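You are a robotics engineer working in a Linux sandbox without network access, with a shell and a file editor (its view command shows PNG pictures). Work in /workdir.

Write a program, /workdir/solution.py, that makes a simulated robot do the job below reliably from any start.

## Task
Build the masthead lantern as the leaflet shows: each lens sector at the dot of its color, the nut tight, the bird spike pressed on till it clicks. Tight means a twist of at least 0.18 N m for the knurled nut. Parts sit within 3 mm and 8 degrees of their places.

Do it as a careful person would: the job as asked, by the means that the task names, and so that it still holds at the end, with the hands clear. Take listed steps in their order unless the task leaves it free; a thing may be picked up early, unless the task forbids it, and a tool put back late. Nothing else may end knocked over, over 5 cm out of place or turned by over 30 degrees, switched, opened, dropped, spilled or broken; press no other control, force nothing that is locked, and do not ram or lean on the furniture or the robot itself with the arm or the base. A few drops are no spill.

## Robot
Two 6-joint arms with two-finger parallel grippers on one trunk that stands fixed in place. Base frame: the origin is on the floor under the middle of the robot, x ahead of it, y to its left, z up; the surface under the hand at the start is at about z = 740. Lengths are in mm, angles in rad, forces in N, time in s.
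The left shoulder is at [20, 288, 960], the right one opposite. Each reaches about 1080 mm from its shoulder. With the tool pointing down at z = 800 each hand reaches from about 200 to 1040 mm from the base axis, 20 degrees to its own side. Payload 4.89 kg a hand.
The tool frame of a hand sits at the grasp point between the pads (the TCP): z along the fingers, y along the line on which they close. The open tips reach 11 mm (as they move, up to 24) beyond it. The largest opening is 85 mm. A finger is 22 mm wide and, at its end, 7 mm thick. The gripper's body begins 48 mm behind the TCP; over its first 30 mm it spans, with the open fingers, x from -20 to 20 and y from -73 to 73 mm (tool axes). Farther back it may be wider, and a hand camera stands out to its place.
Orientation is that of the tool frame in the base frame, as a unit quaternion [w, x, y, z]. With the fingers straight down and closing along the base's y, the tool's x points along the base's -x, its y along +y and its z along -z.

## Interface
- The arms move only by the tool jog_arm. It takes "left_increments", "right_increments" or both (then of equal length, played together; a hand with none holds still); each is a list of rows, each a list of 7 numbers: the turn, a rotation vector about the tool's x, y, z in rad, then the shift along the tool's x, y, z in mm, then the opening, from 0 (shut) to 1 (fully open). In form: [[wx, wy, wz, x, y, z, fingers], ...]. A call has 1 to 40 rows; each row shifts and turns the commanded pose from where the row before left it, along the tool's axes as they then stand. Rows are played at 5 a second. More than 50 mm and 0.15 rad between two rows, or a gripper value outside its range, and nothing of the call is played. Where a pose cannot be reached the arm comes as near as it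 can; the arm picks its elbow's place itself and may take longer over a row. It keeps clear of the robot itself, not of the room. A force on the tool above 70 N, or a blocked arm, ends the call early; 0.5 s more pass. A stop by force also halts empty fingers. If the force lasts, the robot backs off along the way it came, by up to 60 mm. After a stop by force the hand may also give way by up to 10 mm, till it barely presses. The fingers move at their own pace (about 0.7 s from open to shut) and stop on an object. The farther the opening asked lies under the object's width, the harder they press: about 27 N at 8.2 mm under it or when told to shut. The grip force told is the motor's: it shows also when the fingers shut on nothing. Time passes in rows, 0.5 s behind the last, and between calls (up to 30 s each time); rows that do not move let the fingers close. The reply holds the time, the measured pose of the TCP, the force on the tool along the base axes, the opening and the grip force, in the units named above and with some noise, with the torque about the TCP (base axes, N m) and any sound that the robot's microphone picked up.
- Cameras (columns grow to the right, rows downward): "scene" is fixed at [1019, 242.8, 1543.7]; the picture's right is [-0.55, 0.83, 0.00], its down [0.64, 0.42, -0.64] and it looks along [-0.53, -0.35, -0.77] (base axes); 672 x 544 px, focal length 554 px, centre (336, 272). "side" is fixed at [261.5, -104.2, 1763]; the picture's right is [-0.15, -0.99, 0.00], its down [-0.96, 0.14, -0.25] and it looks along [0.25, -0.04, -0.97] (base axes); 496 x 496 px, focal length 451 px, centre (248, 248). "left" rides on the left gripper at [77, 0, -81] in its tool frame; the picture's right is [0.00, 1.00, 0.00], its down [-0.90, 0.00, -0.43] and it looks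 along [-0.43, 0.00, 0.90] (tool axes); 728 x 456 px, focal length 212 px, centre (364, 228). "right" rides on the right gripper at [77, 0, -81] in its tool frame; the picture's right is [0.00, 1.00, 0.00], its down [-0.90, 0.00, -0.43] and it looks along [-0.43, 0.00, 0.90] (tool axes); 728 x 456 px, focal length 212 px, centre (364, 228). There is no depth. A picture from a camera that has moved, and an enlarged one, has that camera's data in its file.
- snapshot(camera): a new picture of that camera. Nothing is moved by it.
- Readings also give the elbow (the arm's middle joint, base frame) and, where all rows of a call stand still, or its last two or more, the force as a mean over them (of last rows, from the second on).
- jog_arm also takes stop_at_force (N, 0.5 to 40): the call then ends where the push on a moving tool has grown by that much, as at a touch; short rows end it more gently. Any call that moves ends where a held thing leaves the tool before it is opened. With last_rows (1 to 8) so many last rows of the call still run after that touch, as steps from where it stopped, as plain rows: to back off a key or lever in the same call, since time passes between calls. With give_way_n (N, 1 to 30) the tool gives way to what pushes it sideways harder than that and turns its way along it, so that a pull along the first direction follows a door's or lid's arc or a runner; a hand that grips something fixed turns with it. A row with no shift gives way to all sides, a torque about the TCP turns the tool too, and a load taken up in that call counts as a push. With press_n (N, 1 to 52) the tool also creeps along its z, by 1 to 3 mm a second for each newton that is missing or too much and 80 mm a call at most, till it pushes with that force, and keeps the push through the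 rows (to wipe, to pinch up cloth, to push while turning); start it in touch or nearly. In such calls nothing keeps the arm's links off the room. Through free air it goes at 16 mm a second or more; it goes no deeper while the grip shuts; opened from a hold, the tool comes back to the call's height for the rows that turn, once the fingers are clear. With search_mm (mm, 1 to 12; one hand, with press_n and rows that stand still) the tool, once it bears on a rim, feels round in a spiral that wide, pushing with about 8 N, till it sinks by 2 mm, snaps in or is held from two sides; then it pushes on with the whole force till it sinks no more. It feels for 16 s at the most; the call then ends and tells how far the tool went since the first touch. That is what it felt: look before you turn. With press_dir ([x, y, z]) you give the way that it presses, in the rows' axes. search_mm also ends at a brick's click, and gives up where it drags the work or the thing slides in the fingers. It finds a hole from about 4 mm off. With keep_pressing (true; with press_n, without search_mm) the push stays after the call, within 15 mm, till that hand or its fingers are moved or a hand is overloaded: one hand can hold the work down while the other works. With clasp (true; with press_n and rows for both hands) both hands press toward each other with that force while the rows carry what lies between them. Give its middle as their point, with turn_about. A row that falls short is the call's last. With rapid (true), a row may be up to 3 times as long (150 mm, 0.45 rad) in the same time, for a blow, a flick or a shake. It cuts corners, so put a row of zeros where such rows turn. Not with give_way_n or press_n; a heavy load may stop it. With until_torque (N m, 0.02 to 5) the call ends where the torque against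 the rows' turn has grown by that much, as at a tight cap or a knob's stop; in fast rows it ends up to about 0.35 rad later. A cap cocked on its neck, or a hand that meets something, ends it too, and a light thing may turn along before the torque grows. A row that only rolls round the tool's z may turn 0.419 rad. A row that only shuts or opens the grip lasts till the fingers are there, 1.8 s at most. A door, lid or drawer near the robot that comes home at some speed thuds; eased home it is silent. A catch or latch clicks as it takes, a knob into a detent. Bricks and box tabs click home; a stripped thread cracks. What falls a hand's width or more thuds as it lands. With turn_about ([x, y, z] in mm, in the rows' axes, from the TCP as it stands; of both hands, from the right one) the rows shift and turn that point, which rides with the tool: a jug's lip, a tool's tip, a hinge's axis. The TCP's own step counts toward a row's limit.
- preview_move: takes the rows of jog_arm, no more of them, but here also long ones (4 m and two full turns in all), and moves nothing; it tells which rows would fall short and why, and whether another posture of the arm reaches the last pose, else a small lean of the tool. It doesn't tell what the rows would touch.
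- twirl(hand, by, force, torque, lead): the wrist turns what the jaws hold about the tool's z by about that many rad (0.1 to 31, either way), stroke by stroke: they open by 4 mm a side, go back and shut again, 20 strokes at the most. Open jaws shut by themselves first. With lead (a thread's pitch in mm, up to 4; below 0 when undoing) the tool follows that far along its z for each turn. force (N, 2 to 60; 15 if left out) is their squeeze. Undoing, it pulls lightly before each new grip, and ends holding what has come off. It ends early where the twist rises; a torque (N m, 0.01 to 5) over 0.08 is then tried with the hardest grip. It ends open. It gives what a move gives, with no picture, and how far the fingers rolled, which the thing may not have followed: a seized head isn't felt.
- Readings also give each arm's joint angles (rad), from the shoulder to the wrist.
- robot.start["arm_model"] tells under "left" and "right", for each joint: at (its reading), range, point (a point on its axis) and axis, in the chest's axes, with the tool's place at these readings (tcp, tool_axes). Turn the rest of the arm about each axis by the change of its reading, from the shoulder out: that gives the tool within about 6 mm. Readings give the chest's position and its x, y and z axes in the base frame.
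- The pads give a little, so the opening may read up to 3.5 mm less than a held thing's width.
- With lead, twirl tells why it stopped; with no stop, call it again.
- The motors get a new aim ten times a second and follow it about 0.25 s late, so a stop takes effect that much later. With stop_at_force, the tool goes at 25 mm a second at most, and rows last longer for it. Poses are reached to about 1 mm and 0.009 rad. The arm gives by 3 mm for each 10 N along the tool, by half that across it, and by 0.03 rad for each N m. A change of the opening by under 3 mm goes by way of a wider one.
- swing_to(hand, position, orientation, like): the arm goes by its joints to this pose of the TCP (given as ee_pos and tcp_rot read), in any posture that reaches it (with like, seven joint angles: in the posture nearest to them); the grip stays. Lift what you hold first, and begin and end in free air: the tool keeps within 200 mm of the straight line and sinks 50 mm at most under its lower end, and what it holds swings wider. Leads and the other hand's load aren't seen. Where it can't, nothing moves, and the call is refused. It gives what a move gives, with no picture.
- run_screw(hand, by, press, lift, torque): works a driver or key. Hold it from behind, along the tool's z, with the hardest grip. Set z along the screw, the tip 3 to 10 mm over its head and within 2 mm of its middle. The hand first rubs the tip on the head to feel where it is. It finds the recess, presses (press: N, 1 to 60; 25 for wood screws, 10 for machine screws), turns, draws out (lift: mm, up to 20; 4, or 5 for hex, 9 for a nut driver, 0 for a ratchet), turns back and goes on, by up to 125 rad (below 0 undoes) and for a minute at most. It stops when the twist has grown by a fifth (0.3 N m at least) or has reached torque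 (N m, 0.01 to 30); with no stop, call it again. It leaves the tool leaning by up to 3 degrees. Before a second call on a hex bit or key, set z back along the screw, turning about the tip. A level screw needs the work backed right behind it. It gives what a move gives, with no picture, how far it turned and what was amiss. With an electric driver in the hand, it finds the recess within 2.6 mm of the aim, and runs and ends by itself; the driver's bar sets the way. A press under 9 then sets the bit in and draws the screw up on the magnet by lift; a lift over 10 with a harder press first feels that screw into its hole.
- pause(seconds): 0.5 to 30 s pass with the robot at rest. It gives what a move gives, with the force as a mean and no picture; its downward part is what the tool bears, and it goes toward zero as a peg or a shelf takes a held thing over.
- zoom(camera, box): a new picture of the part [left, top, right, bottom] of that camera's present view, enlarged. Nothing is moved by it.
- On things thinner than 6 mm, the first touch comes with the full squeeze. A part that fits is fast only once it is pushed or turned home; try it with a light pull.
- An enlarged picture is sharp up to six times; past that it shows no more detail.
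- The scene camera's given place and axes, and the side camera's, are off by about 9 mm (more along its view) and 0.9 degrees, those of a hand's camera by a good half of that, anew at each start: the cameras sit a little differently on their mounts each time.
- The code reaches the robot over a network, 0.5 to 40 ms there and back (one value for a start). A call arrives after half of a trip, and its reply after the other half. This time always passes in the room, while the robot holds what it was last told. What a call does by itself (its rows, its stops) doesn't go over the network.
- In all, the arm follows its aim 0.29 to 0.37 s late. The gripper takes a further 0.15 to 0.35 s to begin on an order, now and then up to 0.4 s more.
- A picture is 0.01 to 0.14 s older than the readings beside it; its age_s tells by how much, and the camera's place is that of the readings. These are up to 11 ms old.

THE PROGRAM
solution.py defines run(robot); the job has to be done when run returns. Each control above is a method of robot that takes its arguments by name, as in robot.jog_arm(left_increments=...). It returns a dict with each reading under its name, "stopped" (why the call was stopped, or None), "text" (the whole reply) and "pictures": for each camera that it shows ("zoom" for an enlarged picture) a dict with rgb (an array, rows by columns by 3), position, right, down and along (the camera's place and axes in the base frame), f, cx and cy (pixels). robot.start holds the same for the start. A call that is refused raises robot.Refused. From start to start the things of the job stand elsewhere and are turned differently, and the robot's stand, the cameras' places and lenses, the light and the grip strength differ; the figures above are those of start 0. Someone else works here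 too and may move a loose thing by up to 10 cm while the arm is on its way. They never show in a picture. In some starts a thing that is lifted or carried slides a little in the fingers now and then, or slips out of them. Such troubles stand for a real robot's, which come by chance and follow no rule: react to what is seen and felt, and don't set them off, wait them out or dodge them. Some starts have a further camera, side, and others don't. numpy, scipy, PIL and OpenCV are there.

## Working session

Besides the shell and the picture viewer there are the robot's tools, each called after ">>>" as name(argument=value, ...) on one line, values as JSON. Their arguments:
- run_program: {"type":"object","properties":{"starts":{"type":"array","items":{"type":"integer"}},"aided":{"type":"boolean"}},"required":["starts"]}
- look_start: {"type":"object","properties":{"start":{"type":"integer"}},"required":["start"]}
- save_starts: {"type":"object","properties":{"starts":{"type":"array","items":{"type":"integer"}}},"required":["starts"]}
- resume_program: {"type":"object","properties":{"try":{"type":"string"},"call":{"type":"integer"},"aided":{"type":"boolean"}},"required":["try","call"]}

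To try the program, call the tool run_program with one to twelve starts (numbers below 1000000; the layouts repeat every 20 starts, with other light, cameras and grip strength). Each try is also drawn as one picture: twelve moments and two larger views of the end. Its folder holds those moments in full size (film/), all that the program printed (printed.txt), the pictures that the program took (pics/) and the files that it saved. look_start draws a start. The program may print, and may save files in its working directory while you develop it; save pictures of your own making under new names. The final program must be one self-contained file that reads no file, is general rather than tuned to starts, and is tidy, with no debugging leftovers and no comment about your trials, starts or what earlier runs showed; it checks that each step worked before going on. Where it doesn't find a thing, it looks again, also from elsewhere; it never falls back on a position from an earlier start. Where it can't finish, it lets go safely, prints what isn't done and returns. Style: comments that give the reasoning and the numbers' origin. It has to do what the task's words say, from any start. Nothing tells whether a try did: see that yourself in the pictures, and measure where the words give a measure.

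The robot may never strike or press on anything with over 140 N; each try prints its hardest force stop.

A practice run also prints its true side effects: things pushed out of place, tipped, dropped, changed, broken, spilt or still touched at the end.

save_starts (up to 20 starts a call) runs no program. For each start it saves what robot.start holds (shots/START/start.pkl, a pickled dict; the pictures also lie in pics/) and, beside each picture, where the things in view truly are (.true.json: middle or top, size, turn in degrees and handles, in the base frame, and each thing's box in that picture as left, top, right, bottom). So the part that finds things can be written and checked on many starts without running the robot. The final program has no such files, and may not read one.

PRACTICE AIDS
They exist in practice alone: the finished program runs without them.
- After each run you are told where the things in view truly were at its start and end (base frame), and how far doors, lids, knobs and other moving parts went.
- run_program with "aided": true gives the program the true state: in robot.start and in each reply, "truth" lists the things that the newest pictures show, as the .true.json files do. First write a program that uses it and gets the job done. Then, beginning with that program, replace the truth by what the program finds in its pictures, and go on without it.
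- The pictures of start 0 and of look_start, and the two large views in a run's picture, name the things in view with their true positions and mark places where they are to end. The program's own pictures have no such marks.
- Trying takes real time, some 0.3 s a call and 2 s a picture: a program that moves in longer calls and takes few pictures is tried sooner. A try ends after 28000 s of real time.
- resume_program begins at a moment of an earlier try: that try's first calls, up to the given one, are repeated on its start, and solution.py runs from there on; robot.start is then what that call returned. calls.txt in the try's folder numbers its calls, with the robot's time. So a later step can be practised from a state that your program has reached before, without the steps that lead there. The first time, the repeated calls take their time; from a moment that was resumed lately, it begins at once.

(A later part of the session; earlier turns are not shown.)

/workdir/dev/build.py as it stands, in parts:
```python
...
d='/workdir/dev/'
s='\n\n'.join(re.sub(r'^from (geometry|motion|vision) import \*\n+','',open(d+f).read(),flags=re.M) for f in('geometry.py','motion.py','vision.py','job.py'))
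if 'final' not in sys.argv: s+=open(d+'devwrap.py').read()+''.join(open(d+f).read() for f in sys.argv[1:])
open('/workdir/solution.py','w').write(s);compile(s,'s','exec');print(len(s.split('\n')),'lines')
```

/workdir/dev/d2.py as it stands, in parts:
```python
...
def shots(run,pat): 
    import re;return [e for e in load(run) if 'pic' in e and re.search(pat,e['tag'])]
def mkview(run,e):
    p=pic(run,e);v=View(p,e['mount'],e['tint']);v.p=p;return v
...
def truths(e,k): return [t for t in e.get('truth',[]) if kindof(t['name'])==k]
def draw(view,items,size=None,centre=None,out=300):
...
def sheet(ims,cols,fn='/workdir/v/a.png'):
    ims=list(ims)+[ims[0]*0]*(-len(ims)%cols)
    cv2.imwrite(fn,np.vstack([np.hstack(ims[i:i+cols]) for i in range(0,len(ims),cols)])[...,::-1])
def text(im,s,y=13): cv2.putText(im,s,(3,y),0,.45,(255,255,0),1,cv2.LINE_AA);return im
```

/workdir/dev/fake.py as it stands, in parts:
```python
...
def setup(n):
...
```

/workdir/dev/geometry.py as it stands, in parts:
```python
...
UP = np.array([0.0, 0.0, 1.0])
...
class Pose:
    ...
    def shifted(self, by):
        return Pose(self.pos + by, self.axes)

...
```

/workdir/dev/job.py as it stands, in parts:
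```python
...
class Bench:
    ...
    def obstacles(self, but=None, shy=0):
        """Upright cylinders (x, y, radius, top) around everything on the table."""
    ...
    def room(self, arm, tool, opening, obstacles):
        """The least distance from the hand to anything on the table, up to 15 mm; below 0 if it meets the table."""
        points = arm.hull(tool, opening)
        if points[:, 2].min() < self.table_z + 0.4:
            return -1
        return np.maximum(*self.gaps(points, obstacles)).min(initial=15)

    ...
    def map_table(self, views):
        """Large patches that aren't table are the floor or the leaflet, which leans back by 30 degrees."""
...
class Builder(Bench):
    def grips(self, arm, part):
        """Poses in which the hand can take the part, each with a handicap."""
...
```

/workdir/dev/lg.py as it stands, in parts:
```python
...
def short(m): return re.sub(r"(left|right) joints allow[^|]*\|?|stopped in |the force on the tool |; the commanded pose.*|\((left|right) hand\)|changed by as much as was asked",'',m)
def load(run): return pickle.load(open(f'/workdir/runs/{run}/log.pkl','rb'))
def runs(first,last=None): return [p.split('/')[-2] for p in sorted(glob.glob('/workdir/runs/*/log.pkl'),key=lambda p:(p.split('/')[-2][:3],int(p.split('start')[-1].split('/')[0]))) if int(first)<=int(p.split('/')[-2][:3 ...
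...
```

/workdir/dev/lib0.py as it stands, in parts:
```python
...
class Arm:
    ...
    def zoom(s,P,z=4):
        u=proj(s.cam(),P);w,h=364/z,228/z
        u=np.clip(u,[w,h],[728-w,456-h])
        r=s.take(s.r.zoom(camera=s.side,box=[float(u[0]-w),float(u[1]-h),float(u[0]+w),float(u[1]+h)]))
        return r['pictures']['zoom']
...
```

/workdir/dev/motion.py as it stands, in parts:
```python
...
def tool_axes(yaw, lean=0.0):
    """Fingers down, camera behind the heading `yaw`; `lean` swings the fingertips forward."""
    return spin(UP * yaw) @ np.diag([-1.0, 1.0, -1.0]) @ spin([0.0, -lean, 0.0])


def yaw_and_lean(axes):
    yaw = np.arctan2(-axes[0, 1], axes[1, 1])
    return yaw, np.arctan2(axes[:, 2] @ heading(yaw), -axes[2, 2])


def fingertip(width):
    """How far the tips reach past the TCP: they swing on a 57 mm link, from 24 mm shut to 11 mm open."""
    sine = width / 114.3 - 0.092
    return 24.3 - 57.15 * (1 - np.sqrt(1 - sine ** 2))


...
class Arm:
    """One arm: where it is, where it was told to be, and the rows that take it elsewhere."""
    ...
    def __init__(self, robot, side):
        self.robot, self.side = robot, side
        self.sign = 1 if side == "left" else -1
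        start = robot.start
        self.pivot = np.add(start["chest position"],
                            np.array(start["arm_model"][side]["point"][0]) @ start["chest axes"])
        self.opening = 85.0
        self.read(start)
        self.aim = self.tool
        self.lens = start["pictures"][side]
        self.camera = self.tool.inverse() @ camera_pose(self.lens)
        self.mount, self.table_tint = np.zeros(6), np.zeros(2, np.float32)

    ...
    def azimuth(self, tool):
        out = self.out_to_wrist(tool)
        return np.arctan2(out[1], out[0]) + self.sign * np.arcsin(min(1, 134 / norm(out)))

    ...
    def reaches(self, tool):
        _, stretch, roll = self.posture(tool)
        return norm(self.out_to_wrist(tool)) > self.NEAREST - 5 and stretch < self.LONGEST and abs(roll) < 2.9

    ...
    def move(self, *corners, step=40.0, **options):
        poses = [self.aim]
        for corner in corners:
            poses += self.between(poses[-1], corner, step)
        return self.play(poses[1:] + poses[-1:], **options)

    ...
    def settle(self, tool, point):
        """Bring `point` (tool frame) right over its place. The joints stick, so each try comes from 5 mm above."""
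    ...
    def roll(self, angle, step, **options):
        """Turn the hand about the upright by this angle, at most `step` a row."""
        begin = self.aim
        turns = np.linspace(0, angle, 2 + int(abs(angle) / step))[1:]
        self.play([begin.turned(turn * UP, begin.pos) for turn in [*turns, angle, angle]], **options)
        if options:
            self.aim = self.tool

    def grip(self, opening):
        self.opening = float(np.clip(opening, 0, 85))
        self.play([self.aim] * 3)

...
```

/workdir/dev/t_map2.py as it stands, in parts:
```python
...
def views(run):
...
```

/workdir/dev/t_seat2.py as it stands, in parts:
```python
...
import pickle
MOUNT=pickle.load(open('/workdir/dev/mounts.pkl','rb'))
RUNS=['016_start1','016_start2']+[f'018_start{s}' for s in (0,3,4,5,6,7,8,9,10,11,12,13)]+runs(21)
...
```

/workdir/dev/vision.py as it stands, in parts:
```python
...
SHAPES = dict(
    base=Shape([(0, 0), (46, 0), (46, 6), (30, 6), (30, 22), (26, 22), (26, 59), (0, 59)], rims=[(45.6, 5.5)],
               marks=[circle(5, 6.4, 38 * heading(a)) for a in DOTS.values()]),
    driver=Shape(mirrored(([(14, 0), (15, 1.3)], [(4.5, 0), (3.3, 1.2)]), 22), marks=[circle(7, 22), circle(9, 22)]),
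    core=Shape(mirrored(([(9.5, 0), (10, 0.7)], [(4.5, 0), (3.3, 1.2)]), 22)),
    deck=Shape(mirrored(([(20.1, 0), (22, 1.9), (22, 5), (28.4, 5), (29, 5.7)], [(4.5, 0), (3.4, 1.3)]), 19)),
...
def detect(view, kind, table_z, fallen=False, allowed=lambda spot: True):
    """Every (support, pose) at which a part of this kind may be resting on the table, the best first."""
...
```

```bash
cd /workdir/dev; python lg.py 022_start39 690 797 '^[^N].*(tighten|thread)' nut | grep -v 'travel\|settle\|inspect' | cut -c1-180; python - <<'E'
from lg import *
for e in load('022_start39'):
    if 'roll' in e['tag'] and e['t']>680: print(round(e['t']),e['args'],e['right_torque'],e.get('right_mean force'),short(e['msg'])[:250])
E
echo; python lg.py 022_start21 452 468 '' hood | cut -c1-170
```

```text
692.4 :tighten/roll r [669.1,-19.7,875.7] F[1.9,-0.4,9.7] w25.2 [669.0,-20.0,858.0] y150.0 t0
694.6 :tighten/grip r [669.1,-19.7,875.7] F[0.0,0.8,-1.2] w38.5 [669.0,-20.0,858.0] y150.0 t0
698.1 :tighten/roll r [669.6,-20.1,873.7] F[1.3,-0.8,5.3] w38.5 [669.0,-20.0,858.0] y150.0 t0
699.2 :tighten r [667.8,-19.3,875.6] F[-0.7,0.0,-0.2] w38.5 [669.0,-20.0,858.0] y150.0 t0
700.9 :tighten/grip r [668.0,-19.0,875.9] F[0.6,1.3,0.7] w26.1 [669.0,-20.0,858.0] y150.0 t0
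705.9 :tighten/roll r [669.1,-20.6,874.8] F[1.5,-0.2,1.8] w26.1 row 21 : the torque grew by the amount asked [669.0,-20.0,857.0] y-62.0 t0
709.1 :tighten/let_go r [669.4,-20.7,899.5] F[0.4,0.1,0.0] w38.1 [669.0,-20.0,857.0] y-62.0 t0
726.4 :tighten/grip r [669.0,-19.2,878.7] F[0.2,-0.8,0.8] w25.4 [669.0,-20.0,857.0] y-62.0 t0
727.7 :tighten/roll r [669.2,-18.8,877.0] F[-2.3,-1.5,11.5] w25.3 [669.0,-20.0,857.0] y-55.0 t0
735.6 :tighten/roll r [670.3,-19.4,875.2] F[-1.1,-4.1,15.4] w25.3 [669.0,-19.0,857.0] y-111.0 t0
739.3 :tighten/let_go r [669.8,-18.7,893.3] F[-1.1,0.1,-0.3] w38.4 [669.0,-19.0,857.0] y-111.0 t0
740.8 :tighten/let_go r [669.0,-18.8,917.9] F[0.2,0.2,0.0] w38.4 [669.0,-19.0,857.0] y-111.0 t0
751.8 :tighten/grip r [668.4,-19.8,878.5] F[1.7,-1.3,0.1] w24.8 [669.0,-19.0,857.0] y-111.0 t0
753.1 :tighten/roll r [668.9,-19.5,874.7] F[-1.2,-1.9,16.8] w24.8 [669.0,-19.0,857.0] y-113.0 t0
758.2 :tighten/roll r [669.0,-19.2,874.6] F[0.3,-0.8,1.6] w24.8 row 17 : the torque grew by the amount asked [669.0,-19.0,857.0] y-138.0 t0
761.4 :tighten/let_go r [668.6,-19.2,899.8] F[-0.8,0.3,-0.7] w38.3 [669.0,-19.0,857.0] y-137.0 t0
794.3 spike:thread_/touch r [670.0,-18.5,891.9] F[1.1,-0.1,1.0] w18.1 heard: snap | row 5 : [669.0,-19.0,857.0] y-137.0 t0
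684 {'right_increments': 14} [-0.04, 0.01, -0.03] [-0.21, -0.25, 4.68] 
692 {'right_increments': 25, 'press_n': 10, 'until_torque': 0.1} [0.0, 0.04, 0.03] [1.5, 0.59, 9.57] 
698 {'right_increments': 14} [0.05, -0.12, -0.05] [0.78, -1.0, 6.27] 
706 {'right_increments': 25, 'press_n': 10, 'until_torque': 0.1} [0.06, 0.06, -0.03] None  row 21 : the torque grew by the amount asked
728 {'right_increments': 3, 'press_n': 15, 'keep_pressing': True} [-0.02, 0.05, -0.05] [-2.02, -0.8, 10.67] 
736 {'right_increments': 36, 'press_n': 15, 'until_torque': 0.26} [-0.07, 0.01, 0.06] [-0.83, -3.67, 15.28] 
753 {'right_increments': 3, 'press_n': 25, 'keep_pressing': True} [-0.03, 0.01, 0.05] [-1.25, -2.16, 13.38] 
758 {'right_increments': 36, 'press_n': 25, 'until_torque': 0.26} [0.02, -0.03, -0.17] None  row 17 : the torque grew by the amount asked

452.5 hood:hover_o/travel l [554.2,110.0,909.8] F[0.1,-0.1,-0.7] w58.1 [553.0,110.0,894.0] y74.0 t0
452.5 hood:hover_o/track_b i071.jpg [553.0,110.0,894.0] y74.0 t0
452.5 hood:hover_o #track_base True [554. 110.1 739.9] y-156.2 zz1.00
452.5 hood:hover_o/measure i072.jpg [553.0,111.0,894.0] y74.0 t0
452.5 hood:hover_o #measure_hold [ 0.47 0.01 22.79] off 0.00 [553.8 110.2 887. ] y-23.3 zz1.00
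454.9 hood:thread_/settle l [553.9,110.4,900.5] F[0.3,-0.3,-0.5] w58.1 [553.0,111.0,885.0] y74.0 t0
456.3 hood:thread_/settle l [553.9,110.4,900.4] F[0.0,-0.2,-0.3] w58.1 [553.0,111.0,885.0] y73.0 t0
457.8 hood:thread_/settle l [553.9,110.1,899.4] F[-0.6,-0.5,-0.4] w58.1 [553.0,111.0,884.0] y73.0 t0
459.3 hood:thread_/settle l [554.2,110.3,900.6] F[0.0,-0.9,-0.1] w58.1 [553.0,111.0,885.0] y73.0 t0
462.0 hood:thread_/touch l [554.4,109.9,859.7] F[-0.1,0.1,1.2] w58.1 row 10 : [554.0,110.0,844.0] y73.0 t0
462.0 hood: #thread_on_rod True 97.0
463.9 hood:let_go/grip l [554.4,109.9,859.8] F[-0.6,0.1,-0.2] w67.7 [554.0,110.0,844.0] y73.0 t0
465.4 hood:let_go l [554.2,109.8,884.4] F[-0.2,1.0,0.6] w67.7 [554.0,110.0,844.0] y73.0 t0
467.3 hood:inspect/travel l [553.8,109.9,945.0] F[0.0,0.2,0.5] w85.2 [554.0,110.0,844.0] y73.0 t0
467.3 hood:inspect/track_b i073.jpg [554.0,110.0,844.0] y73.0 t0
467.3 hood:check_s/inspect #track_base True [549.5 112.1 739.9] y-149.8 zz1.00
467.3 hood:check_s hood off 8.8
```

```bash
cd /workdir/dev; python lg.py 022_start35 0 2000 '^N.*green:|thud|left the' green | cut -c1-190 | head -24; python lg.py 022_start35 0 2000 'green:.*take' green | cut -c1-190 | head -12; python - <<'E'
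from t_map2 import *
import fake
R,B=fake.setup(12);B.map_table(views('022_start32'))
p=B.parts[8];ob=B.obstacles(but=p)
for arm in B.arms: print([(int(np.degrees(yaw_and_lean(t.axes)[0])),int(B.room(arm,t,74,ob)),int(arm.reaches(t))) for t,h in B.grips(arm,p)])
E
grep -n "" ../runs/022_start39/calls.txt | sed -n '1,3p;318,332p' | cut -c1-100
```

```text
280.5 green: #plan right [427. 76. 802.] [ 37. -15.] True
284.5 green:pick #detect green 0.42 [408.8 64.3 740. ] y31.1 zz1.00
287.5 green:pick/search #detect green 0.81 [409.5 64.6 740. ] y37.6 zz1.00
287.5 green: #plan right [426. 77. 802.] [ 38. -15.] True
291.7 green:pick #detect green 0.45 [408.4 64.5 740. ] y30.1 zz1.00
294.7 green:pick/search #detect green 0.75 [409.8 64.4 740. ] y36.8 zz1.00
294.7 green: #plan right [426. 77. 802.] [ 37. -15.] True
298.4 green:pick #detect green 0.40 [410.5 62.2 740. ] y38.4 zz1.00
301.4 green:pick/search #detect green 0.79 [409.9 64.4 740. ] y36.2 zz1.00
301.4 green: #plan right [426. 77. 802.] [ 36. -15.] True
305.7 green:pick #detect green 0.40 [410.1 62.6 740. ] y39.6 zz1.00
308.7 green:pick/search #detect green 0.73 [409.6 64.4 740. ] y37.1 zz1.00
308.7 green: #plan right [426. 77. 802.] [ 37. -15.] True
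312.3 green:pick #detect green 0.86 [410.6 63.9 740. ] y35.7 zz1.00
326.1 green:hover_o/travel r [556.9,21.9,949.1] F[-0.3,0.0,-0.5] w0.1 row 16 : the held thing left the tool [512.0,62.0,746.0] y140.0 t90
326.1 green: The green sector slipped from the fingers.
331.8 green:check_s/inspect #track_base True [581. 28.5 740. ] y-17.9 zz1.00
331.8 green:check_s green sector off inf
333.6 green:check_s/inspect #track_base True [580.9 28.6 740. ] y-18.0 zz1.00
333.6 green:check_s green sector off inf
340.2 green:check_s/inspect #track_base True [580.7 28.4 740. ] y-18.0 zz1.00
340.2 green:check_s green sector off 11.2
357.2 green:check_s/inspect #track_base True [580.8 28.6 740. ] y-17.9 zz1.00
357.2 green:check_s green sector off inf
314.1 green:take/settle r [427.6,73.7,809.7] F[0.6,-0.3,0.4] w57.0 [426.0,75.0,762.0] y36.0 t0
315.5 green:take/settle r [428.2,74.1,810.0] F[0.8,0.0,-0.3] w57.0 [426.0,75.0,762.0] y36.0 t0
317.0 green:take/settle r [428.3,75.1,809.7] F[0.7,-0.6,0.0] w57.0 [426.0,75.0,762.0] y36.0 t0
318.5 green:take/settle r [427.0,75.7,809.2] F[-0.3,0.4,-0.3] w57.0 [426.0,75.0,762.0] y36.0 t0
319.7 green:take/touch r [427.0,76.9,802.3] F[-0.4,-0.2,-0.2] w57.0 [426.0,75.0,762.0] y36.0 t0
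322.0 green:take/grip r [427.1,77.0,802.6] F[-0.7,-0.8,3.3] w41.4 [426.0,76.0,762.0] y36.0 t0
373.1 green:take/settle r [505.3,68.3,776.4] F[0.4,-0.3,-0.1] w57.3 [512.0,62.0,746.0] y140.0 t90
374.6 green:take/settle r [505.2,68.4,776.6] F[-1.4,-0.4,-0.2] w57.3 [512.0,62.0,746.0] y140.0 t90
376.1 green:take/touch r [505.1,68.3,764.1] F[-0.1,0.9,-0.1] w57.3 [512.0,62.0,746.0] y140.0 t90
378.4 green:take/grip r [505.3,69.5,769.4] F[0.6,1.3,11.3] w36.4 [511.0,61.0,749.0] y-130.0 t90
400.9 green:take/settle r [496.1,58.5,776.6] F[-0.1,0.3,0.6] w57.8 [505.0,52.0,746.0] y45.0 t90
402.4 green:take/settle r [495.9,59.7,774.6] F[-0.3,0.8,-0.1] w57.8 [505.0,52.0,746.0] y45.0 t90
[(-119, -2, 1), (-104, 6, 1), (-89, -3, 1), (-74, 4, 1), (-59, 7, 1), (-44, 5, 1), (-29, 0, 1), (-14, -3, 1), (0, -6, 1), (15, -5, 1), (30, -7, 1), (45, -6, 1), (60, -2, 1), (75, 7, 1), (90, 0, 1)]
[(-69, 5, 1), (-54, 7, 1), (-39, 5, 1), (-24, -4, 1), (-9, -3, 1), (5, -5, 1), (20, -4, 1), (35, -6, 1), (50, -2, 1), (65, 0, 1), (80, 6, 1), (95, -8, 1), (110, -8, 1), (125, -11, 1), (140, -7, 1)]
1:1 4.0 s jog_arm
2:2 7.8 s jog_arm
3:3 7.8 s zoom
318:318 574.8 s zoom
319:319 576.3 s jog_arm
320:320 577.8 s jog_arm
321:321 579.3 s jog_arm
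322:322 580.9 s jog_arm
323:323 582.4 s jog_arm
324:324 584.1 s jog_arm
325:325 587.5 s jog_arm
326:326 587.6 s zoom
327:327 588.6 s zoom
328:328 589.8 s jog_arm
329:329 591.3 s jog_arm
330:330 592.9 s jog_arm
331:331 594.7 s jog_arm
332:332 596.4 s jog_arm
```

```bash
cd /workdir/dev; python lg.py 022_start32 570 2000 'hood:' | cut -c1-260 | head -8; python lg.py 022_start35 357 2000 '^N.*green:|take/(grip|touch)' green | cut -c1-170 | head -32; python - <<'E'
from d2 import *
run='022_start35';ims=[]
for e in shots(run,'^green:.*pick$')[:10]:
    v=mkview(run,e);t=truths(e,'green')[0];c=np.array(t['centre'])
    f=detect(v,'green',740,t['tilt']>30)
    ims.append(text(draw(v,[(SHAPES['green'],p) for s,p in f[:1]],45,c,240),' '.join(f'{s:.2f}' for s,p in f[:3])+str(t['foot_top_z'])))
sheet(ims,5)
E
```

```text
357.2 green:check_s/inspect #track_base True [580.8 28.6 740. ] y-17.9 zz1.00
357.2 green:check_s green sector off inf
360.4 green:search #detect green 0.66 [495.4 76.4 725.8] y140.6 zz0.00; 0.52 [524. 42.9 765.6] y50.6 zz0.00
360.4 green: #plan right [505. 68. 764.] [-39. 45.] False
367.1 green:pick #detect green 0.70 [495.3 76.5 725.8] y140.4 zz0.00; 0.42 [528.8 50.3 766. ] y51.7 zz0.00
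376.1 green:take/touch r [505.1,68.3,764.1] F[-0.1,0.9,-0.1] w57.3 [512.0,62.0,746.0] y140.0 t90
378.4 green:take/grip r [505.3,69.5,769.4] F[0.6,1.3,11.3] w36.4 [511.0,61.0,749.0] y-130.0 t90
379.8 green: The green sector slipped from the fingers.
386.8 green:search #detect green 0.78 [489.1 66.7 725.8] y138.6 zz0.00; 0.60 [524. 39.3 765.7] y-130.8 zz-0.00
386.8 green: #plan right [497. 60. 762.] [139. -60.] False
394.6 green:pick #detect green 0.74 [488.2 66.4 725.8] y138.8 zz0.00; 0.32 [496.7 32.2 766. ] y139.8 zz-0.00
403.9 green:take/touch r [496.8,59.5,761.7] F[0.2,-0.2,-0.1] w57.8 [505.0,52.0,746.0] y45.0 t90
406.2 green:take/grip r [496.8,59.5,761.7] F[0.6,0.2,0.3] w41.1 [505.0,52.0,746.0] y-94.0 t90
408.6 green: The green sector slipped from the fingers.
417.9 green:search #detect green 0.77 [595.1 190.5 725.8] y71.4 zz0.00; 0.51 [606.4 157.2 766. ] y78.9 zz-0.00
428.3 green: #plan left [591. 179. 764.] [-109. 45.] False
434.4 green:pick #detect green 0.79 [594.7 190.7 725.8] y72.2 zz0.00; 0.32 [610.9 170. 766. ] y-100.9 zz0.00
441.3 green:take/touch l [590.7,177.8,765.2] F[-0.7,-0.4,0.7] w57.2 [588.0,169.0,746.0] y12.0 t90
444.9 green:take/grip l [593.4,179.4,775.7] F[-1.1,0.0,32.0] w0.0 [590.0,170.0,746.0] y39.0 t90
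450.9 green: #plan left [591. 179. 764.] [-108. 45.] False
456.2 green:pick #detect green 0.78 [596.3 191. 725.8] y72.8 zz0.00; 0.36 [613.7 168.2 766. ] y-109.3 zz0.00
467.6 green:take/touch l [593.3,178.1,764.8] F[-0.4,0.1,0.3] w57.2 [590.0,170.0,746.0] y-107.0 t90
469.5 green:take/grip l [594.4,178.5,769.0] F[0.0,-1.2,11.5] w36.5 [589.0,170.0,749.0] y162.0 t90
471.3 green: The green sector slipped from the fingers.
479.6 green:search #detect green 0.77 [598.2 191.1 725.8] y73.5 zz0.00; 0.65 [578.2 151.3 765.8] y-17.4 zz-0.01
479.6 green: #plan left [595. 179. 764.] [-106. 45.] False
487.9 green:pick #detect green 0.39 [597.4 191.5 725.8] y79.0 zz0.00; 0.33 [615.2 167.6 766. ] y-108.9 zz-0.00
493.9 green:pick/search #detect green 0.76 [598.2 191.1 725.8] y73.3 zz0.00; 0.62 [578.2 151.3 765.8] y-17.2 zz-0.01
493.9 green: #plan left [595. 179. 764.] [-107. 45.] False
502.0 green:pick #detect green 0.46 [596.7 191.2 725.8] y79.7 zz0.00; 0.36 [584.7 153.1 766. ] y-15.8 zz0.00
507.6 green:pick/search #detect green 0.76 [598.3 190.9 725.8] y73.6 zz0.00; 0.67 [578.2 151.1 765.8] y-17.3 zz-0.00
507.6 green: #plan left [595. 179. 764.] [-106. 45.] False
```

View /workdir/v/a.png

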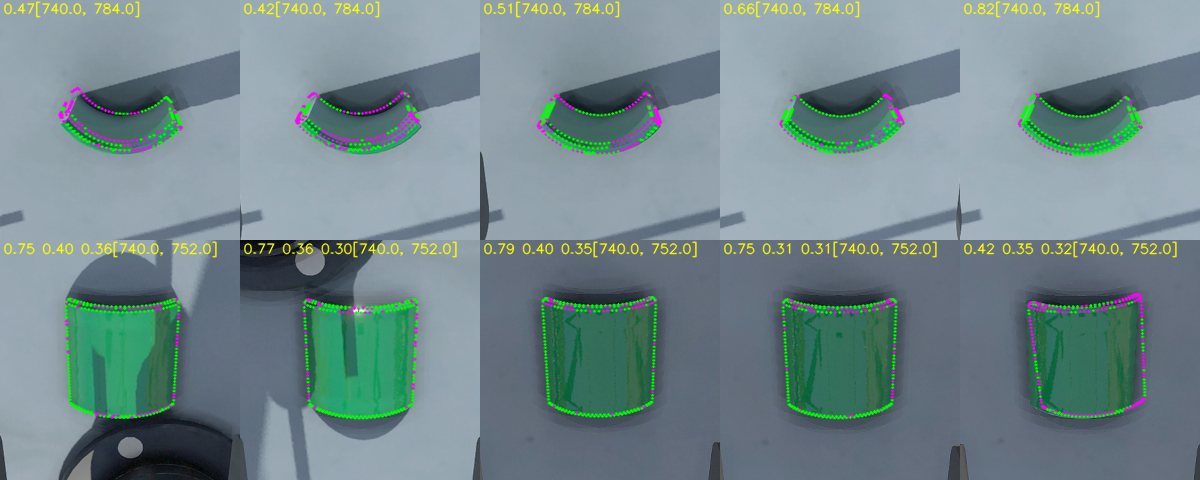

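```bash
cd /workdir/dev; sed -n '333,337p' ../runs/022_start39/calls.txt; cat > x_nut.py <<'E'
class A0(Arm):
    def __init__(s,robot,side):
        s.robot,s.side,s.sign=robot,side,1 if side=='left' else -1
        s.pivot=np.array([20.,154*s.sign,960]);s.opening=85.;s.read(robot.pause(seconds=.5));s.aim=s.tool
    def read(s,r):
        Arm.read(s,r);s.r=r;s.F=np.array(r.get(s.side+'_mean force') or r[s.side+'_force'])
def run(robot):
    np.set_printoptions(precision=2,suppress=True)
    A=A0(robot,'right')
    def T(name):
        r=robot.zoom(camera='right',box=[264,200,464,325]) if name is None else A.r
        return [t for t in r.get('truth',[]) if name in t['name']][0]
    def st(): return f"z{A.tool.pos[2]:.1f} y{np.degrees(A.tool.yaw):.1f} F{A.F[2]:.1f} w{A.width} nut{T('nut')['foot_top_z'][0]} {T('nut')['yaw']} b{T('base')['yaw']}"
    A.read(robot.snapshot(camera='right')|{k:v for k,v in A.r.items() if k!='truth'})
    b=np.array(T('base')['centre']);b[2]=740;print(b,T('nut')['foot_top_z'])
    def at(z,roll):
        tool=Pose(b+UP*(z+fingertip(26)),tool_axes(A.azimuth(Pose(b,tool_axes(0)))+roll))
        A.opening=38;A.move(tool.shifted(20*UP));A.settle(tool,0*UP);return tool
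    at(119,0);A.grip(0);print('grip',st(),A.r['right_finger_force'])
    for p in (6,10,14,18):
        A.roll(0,1,press_n=p);A.roll(0,1,press_n=p);A.roll(0,1,press_n=p);print('press',p,st())
    A.grip(38)
    for z,by in ((119,15),(116,15),(115,12)):
        at(z,1.2)
        try: A.read(robot.twirl(hand='right',by=by,lead=1.0));A.aim=A.tool
        except robot.Refused as e: print('refused',e);break
        print('twirl',st(),T('base')['centre'],A.text[-130:].replace('\n','|'))
    at(114.5,1);A.grip(0);A.roll(0,1,press_n=8);print(st())
    for i in range(16):
        A.roll(-.06,.03,press_n=8);tw=[A.twist]
        for _ in range(4): A.read(robot.pause(seconds=.5));tw.append(A.twist)
        print(st(),np.mean(tw).round(3))
E
python - <<'E'
import re
d='/workdir/dev/'
s='\n\n'.join(re.sub(r'^from (geometry|motion|vision) import \*\n+','',open(d+f).read(),flags=re.M) for f in('geometry.py','motion.py','x_nut.py'))
open('/workdir/solution.py','w').write(s)
import pickle,numpy as np
st=pickle.load(open('/workdir/shots/19/start.pkl','rb'));print(st['chest position'],st['arm_model']['right']['point'][0])
E
```

```text
333 598.0 s jog_arm
334 599.8 s jog_arm
335 599.8 s zoom
336 602.4 s jog_arm
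337 602.5 s zoom
[0.0, -0.1, 960.0] [60.0, -420.0, 0.0]
```

```bash
cd /workdir; sed -i 's/np.array(\[20.,154\*s.sign,960\])/np.array([60.,420*s.sign,960])/' solution.py dev/x_nut.py
```

```text
(no output)
```

>>> resume_program(try="022_start39", call=335, aided=true)

```text
start 39: the program ran to its end; ended at 950 s after 121 calls; force stops 0; side effects: lantern base is still touched; picture: runs/023_start39/film.png
truly, at the start (base frame, mm): lantern base middle [669.0, -20.0, 807.0], turned 124.0 degrees; red lens sector middle [454.0, 101.0, 762.0], turned 106.0 degrees; green lens sector middle [453.0, -207.0, 762.0], turned 88.0 degrees; white lens sector middle [542.0, -384.0, 762.0], turned -19.0 degrees; driver module middle [512.0, 272.0, 751.0], turned 100.0 degrees; lamp core middle [567.0, 58.0, 751.0], turned 150.0 degrees; lamp core middle [543.0, -26.0, 751.0], turned 79.0 degrees; middle deck middle [462.0, -74.0, 749.0], turned -128.0 degrees; anchor light lens middle [555.0, -256.0, 756.0], turned -27.0 degrees; lantern hood middle [541.0, 147.0, 747.0], turned -134.0 degrees; knurled nut middle [582.0, -145.0, 746.0], turned -153.0 degrees; bird spike middle [640.0, -136.0, 766.0], turned -76.0 degrees; leaflet middle [900.0, 40.0, 873.0], turned -86.0 degrees
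truly, at the end (base frame, mm): lantern base middle [671.0, -19.0, 807.0], turned -118.0 degrees; red lens sector middle [654.0, -29.0, 778.0], turned -152.0 degrees; green lens sector middle [669.0, 0.0, 778.0], turned 97.0 degrees; white lens sector middle [687.0, -27.0, 778.0], turned -27.0 degrees; driver module middle [671.0, -19.0, 761.0], turned -178.0 degrees; lamp core middle [671.0, -19.0, 825.0], turned -128.0 degrees; lamp core middle [671.0, -19.0, 783.0], turned -163.0 degrees; middle deck middle [671.0, -19.0, 804.0], turned -15.0 degrees; anchor light lens middle [555.0, -256.0, 756.0], turned -27.0 degrees; lantern hood middle [541.0, 147.0, 747.0], turned -134.0 degrees; knurled nut middle [582.0, -145.0, 746.0], turned -153.0 degrees; bird spike middle [640.0, -136.0, 766.0], turned -76.0 degrees; leaflet middle [900.0, 40.0, 873.0], turned -86.0 degrees
[670. -20. 740.] [740.0, 751.0]
grip z883.1 y-157.2 F0.0 w5.5 nut740.0 -153.0 b125.0 34.6
press 6 z883.0 y-157.2 F5.9 w5.5 nut740.0 -153.0 b125.0
press 10 z883.0 y-157.2 F9.8 w5.5 nut740.0 -153.0 b125.0
press 14 z883.0 y-157.2 F14.1 w5.5 nut740.0 -153.0 b125.0
press 18 z880.5 y-157.2 F16.3 w5.5 nut740.0 -153.0 b125.0
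twirl z882.0 y89.4 F-0.7 w12.6 nut740.0 -153.0 b-68.0 [670.0, -22.0, 807.0] st position: [-0.2, 0.0, 960.0]|chest axes: [[1.0, 0.0, 0.0], [0.0, 1.0, 0.0], [0.0, 0.0, 1.0]]|fingers rolled: 12.549|strokes: 10
twirl z879.6 y132.4 F-0.1 w12.6 nut740.0 -153.0 b52.0 [660.0, -14.0, 807.0] est position: [-0.2, 0.0, 960.0]|chest axes: [[1.0, 0.0, 0.0], [0.0, 1.0, 0.0], [0.0, 0.0, 1.0]]|fingers rolled: 14.992|strokes: 6
twirl z876.4 y153.7 F-0.7 w12.7 nut740.0 -153.0 b-120.0 [661.0, -17.0, 807.0] est position: [-0.2, 0.0, 960.0]|chest axes: [[1.0, 0.0, 0.0], [0.0, 1.0, 0.0], [0.0, 0.0, 1.0]]|fingers rolled: 11.449|strokes: 8
z875.6 y-100.3 F5.7 w5.1 nut740.0 -153.0 b-117.0
z875.5 y-103.6 F6.9 w5.1 nut740.0 -153.0 b-117.0 0.008
z875.4 y-106.8 F7.0 w5.8 nut740.0 -153.0 b-117.0 0.026
z875.3 y-110.2 F8.4 w5.8 nut740.0 -153.0 b-117.0 0.006
z875.4 y-113.7 F6.9 w5.8 nut740.0 -153.0 b-117.0 0.022
z875.3 y-117.3 F8.1 w5.8 nut740.0 -153.0 b-117.0 0.028
z875.2 y-120.6 F8.2 w5.8 nut740.0 -153.0 b-117.0 -0.014
z875.1 y-124.2 F8.4 w5.8 nut740.0 -153.0 b-117.0 -0.016
z875.0 y-127.5 F8.3 w5.8 nut740.0 -153.0 b-117.0 0.006
z874.9 y-131.0 F8.2 w5.1 nut740.0 -153.0 b-117.0 0.0
z874.4 y-134.5 F8.2 w5.1 nut740.0 -153.0 b-117.0 0.044
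z874.3 y-138.2 F8.7 w5.4 nut740.0 -153.0 b-117.0 0.04
z874.3 y-141.4 F8.1 w5.4 nut740.0 -153.0 b-118.0 0.038
z874.2 y-145.2 F8.4 w5.4 nut740.0 -153.0 b-118.0 0.038
z874.1 y-148.5 F8.5 w5.4 nut740.0 -153.0 b-118.0 0.004
z874.0 y-151.8 F8.6 w5.4 nut740.0 -153.0 b-118.0 -0.004
z873.9 y-155.3 F8.4 w5.4 nut740.0 -153.0 b-118.0 -0.004
```

```bash
cd /workdir/dev; python - <<'E'
from lg import *
for run in runs(16,19):
    L=load(run);pr=open(f'/workdir/runs/{run}/printed.txt').read().strip().split('\n')
    tw=[e for e in L if e['call']=='twirl']
    hold=[e for e in L if e['tag']=='hold' and e['call']!='note']
    b=[t for e in L for t in e.get('truth',[]) if 'base' in t['name']]
    print(run,b[-1]['centre'][:2],[(e['args']['hand'][0],e['args']['by'],e.get('fingers rolled')) for e in tw][:8],[p[-170:] for p in pr if 'EXC' in p or 'Refused' in p or p.startswith('hold')][:2])
E
```

```text
016_start1 [554.0, 111.0] [('l', 22, 12.043)] ['hold 25 0 True True  [4.07 0.44 0.02]']
016_start2 [520.0, -201.0] [('r', 22, 18.326), ('r', 22, 15.708), ('r', 22, 3.91)] ['hold 25 0 True True  [-0.53  1.88  0.12]']
018_start0 [501.0, -118.0] [('r', 22, 18.326), ('r', 22, 12.566), ('r', 22, 15.708), ('r', 22, 15.708)] ['    raise Refused(got["refused"])', 'Refused: row 1 steps farther than a row can; nothing moved']
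018_start3 [570.0, 155.0] [('l', 22, 18.326), ('l', 22, 15.708), ('l', 22, 4.398)] []
018_start4 [348.0, 12.0] [('l', 22, 18.326), ('l', 22, 15.708), ('l', 22, 4.451)] []
018_start5 [508.0, -63.0] [] ['    raise Refused(got["refused"])', 'Refused: the controller broke the call off; the robot may have moved']
018_start6 [285.0, 187.0] [] ['    raise Refused(got["refused"])', 'Refused: the controller broke the call off; the robot may have moved']
018_start7 [483.0, -178.0] [('r', 22, 18.326), ('r', 22, 15.708), ('r', 22, 3.142)] []
018_start8 [508.0, 44.0] [] ['    raise Refused(got["refused"])', 'Refused: the controller broke the call off; the robot may have moved']
018_start9 [541.0, -11.0] [('r', 22, 18.326)] ['    raise Refused(got["refused"])', 'Refused: the controller broke the call off; the robot may have moved']
018_start10 [625.0, 303.0] [] ['    raise Refused(got["refused"])', 'Refused: the controller broke the call off; the robot may have moved']
018_start11 [528.0, -38.0] [] ['    raise Refused(got["refused"])', 'Refused: the controller broke the call off; the robot may have moved']
018_start12 [295.0, -24.0] [('r', 22, 18.326), ('r', 22, 15.708), ('r', 22, 15.708), ('r', 22, 13.666)] ['hold 25 0 False False left hand out of reach, approached as far as the arm can: row 1 (row 1: the arm would meet the robot']
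018_start13 [646.0, -71.0] [] ['    raise Refused(got["refused"])', 'Refused: the controller broke the call off; the robot may have moved']
```

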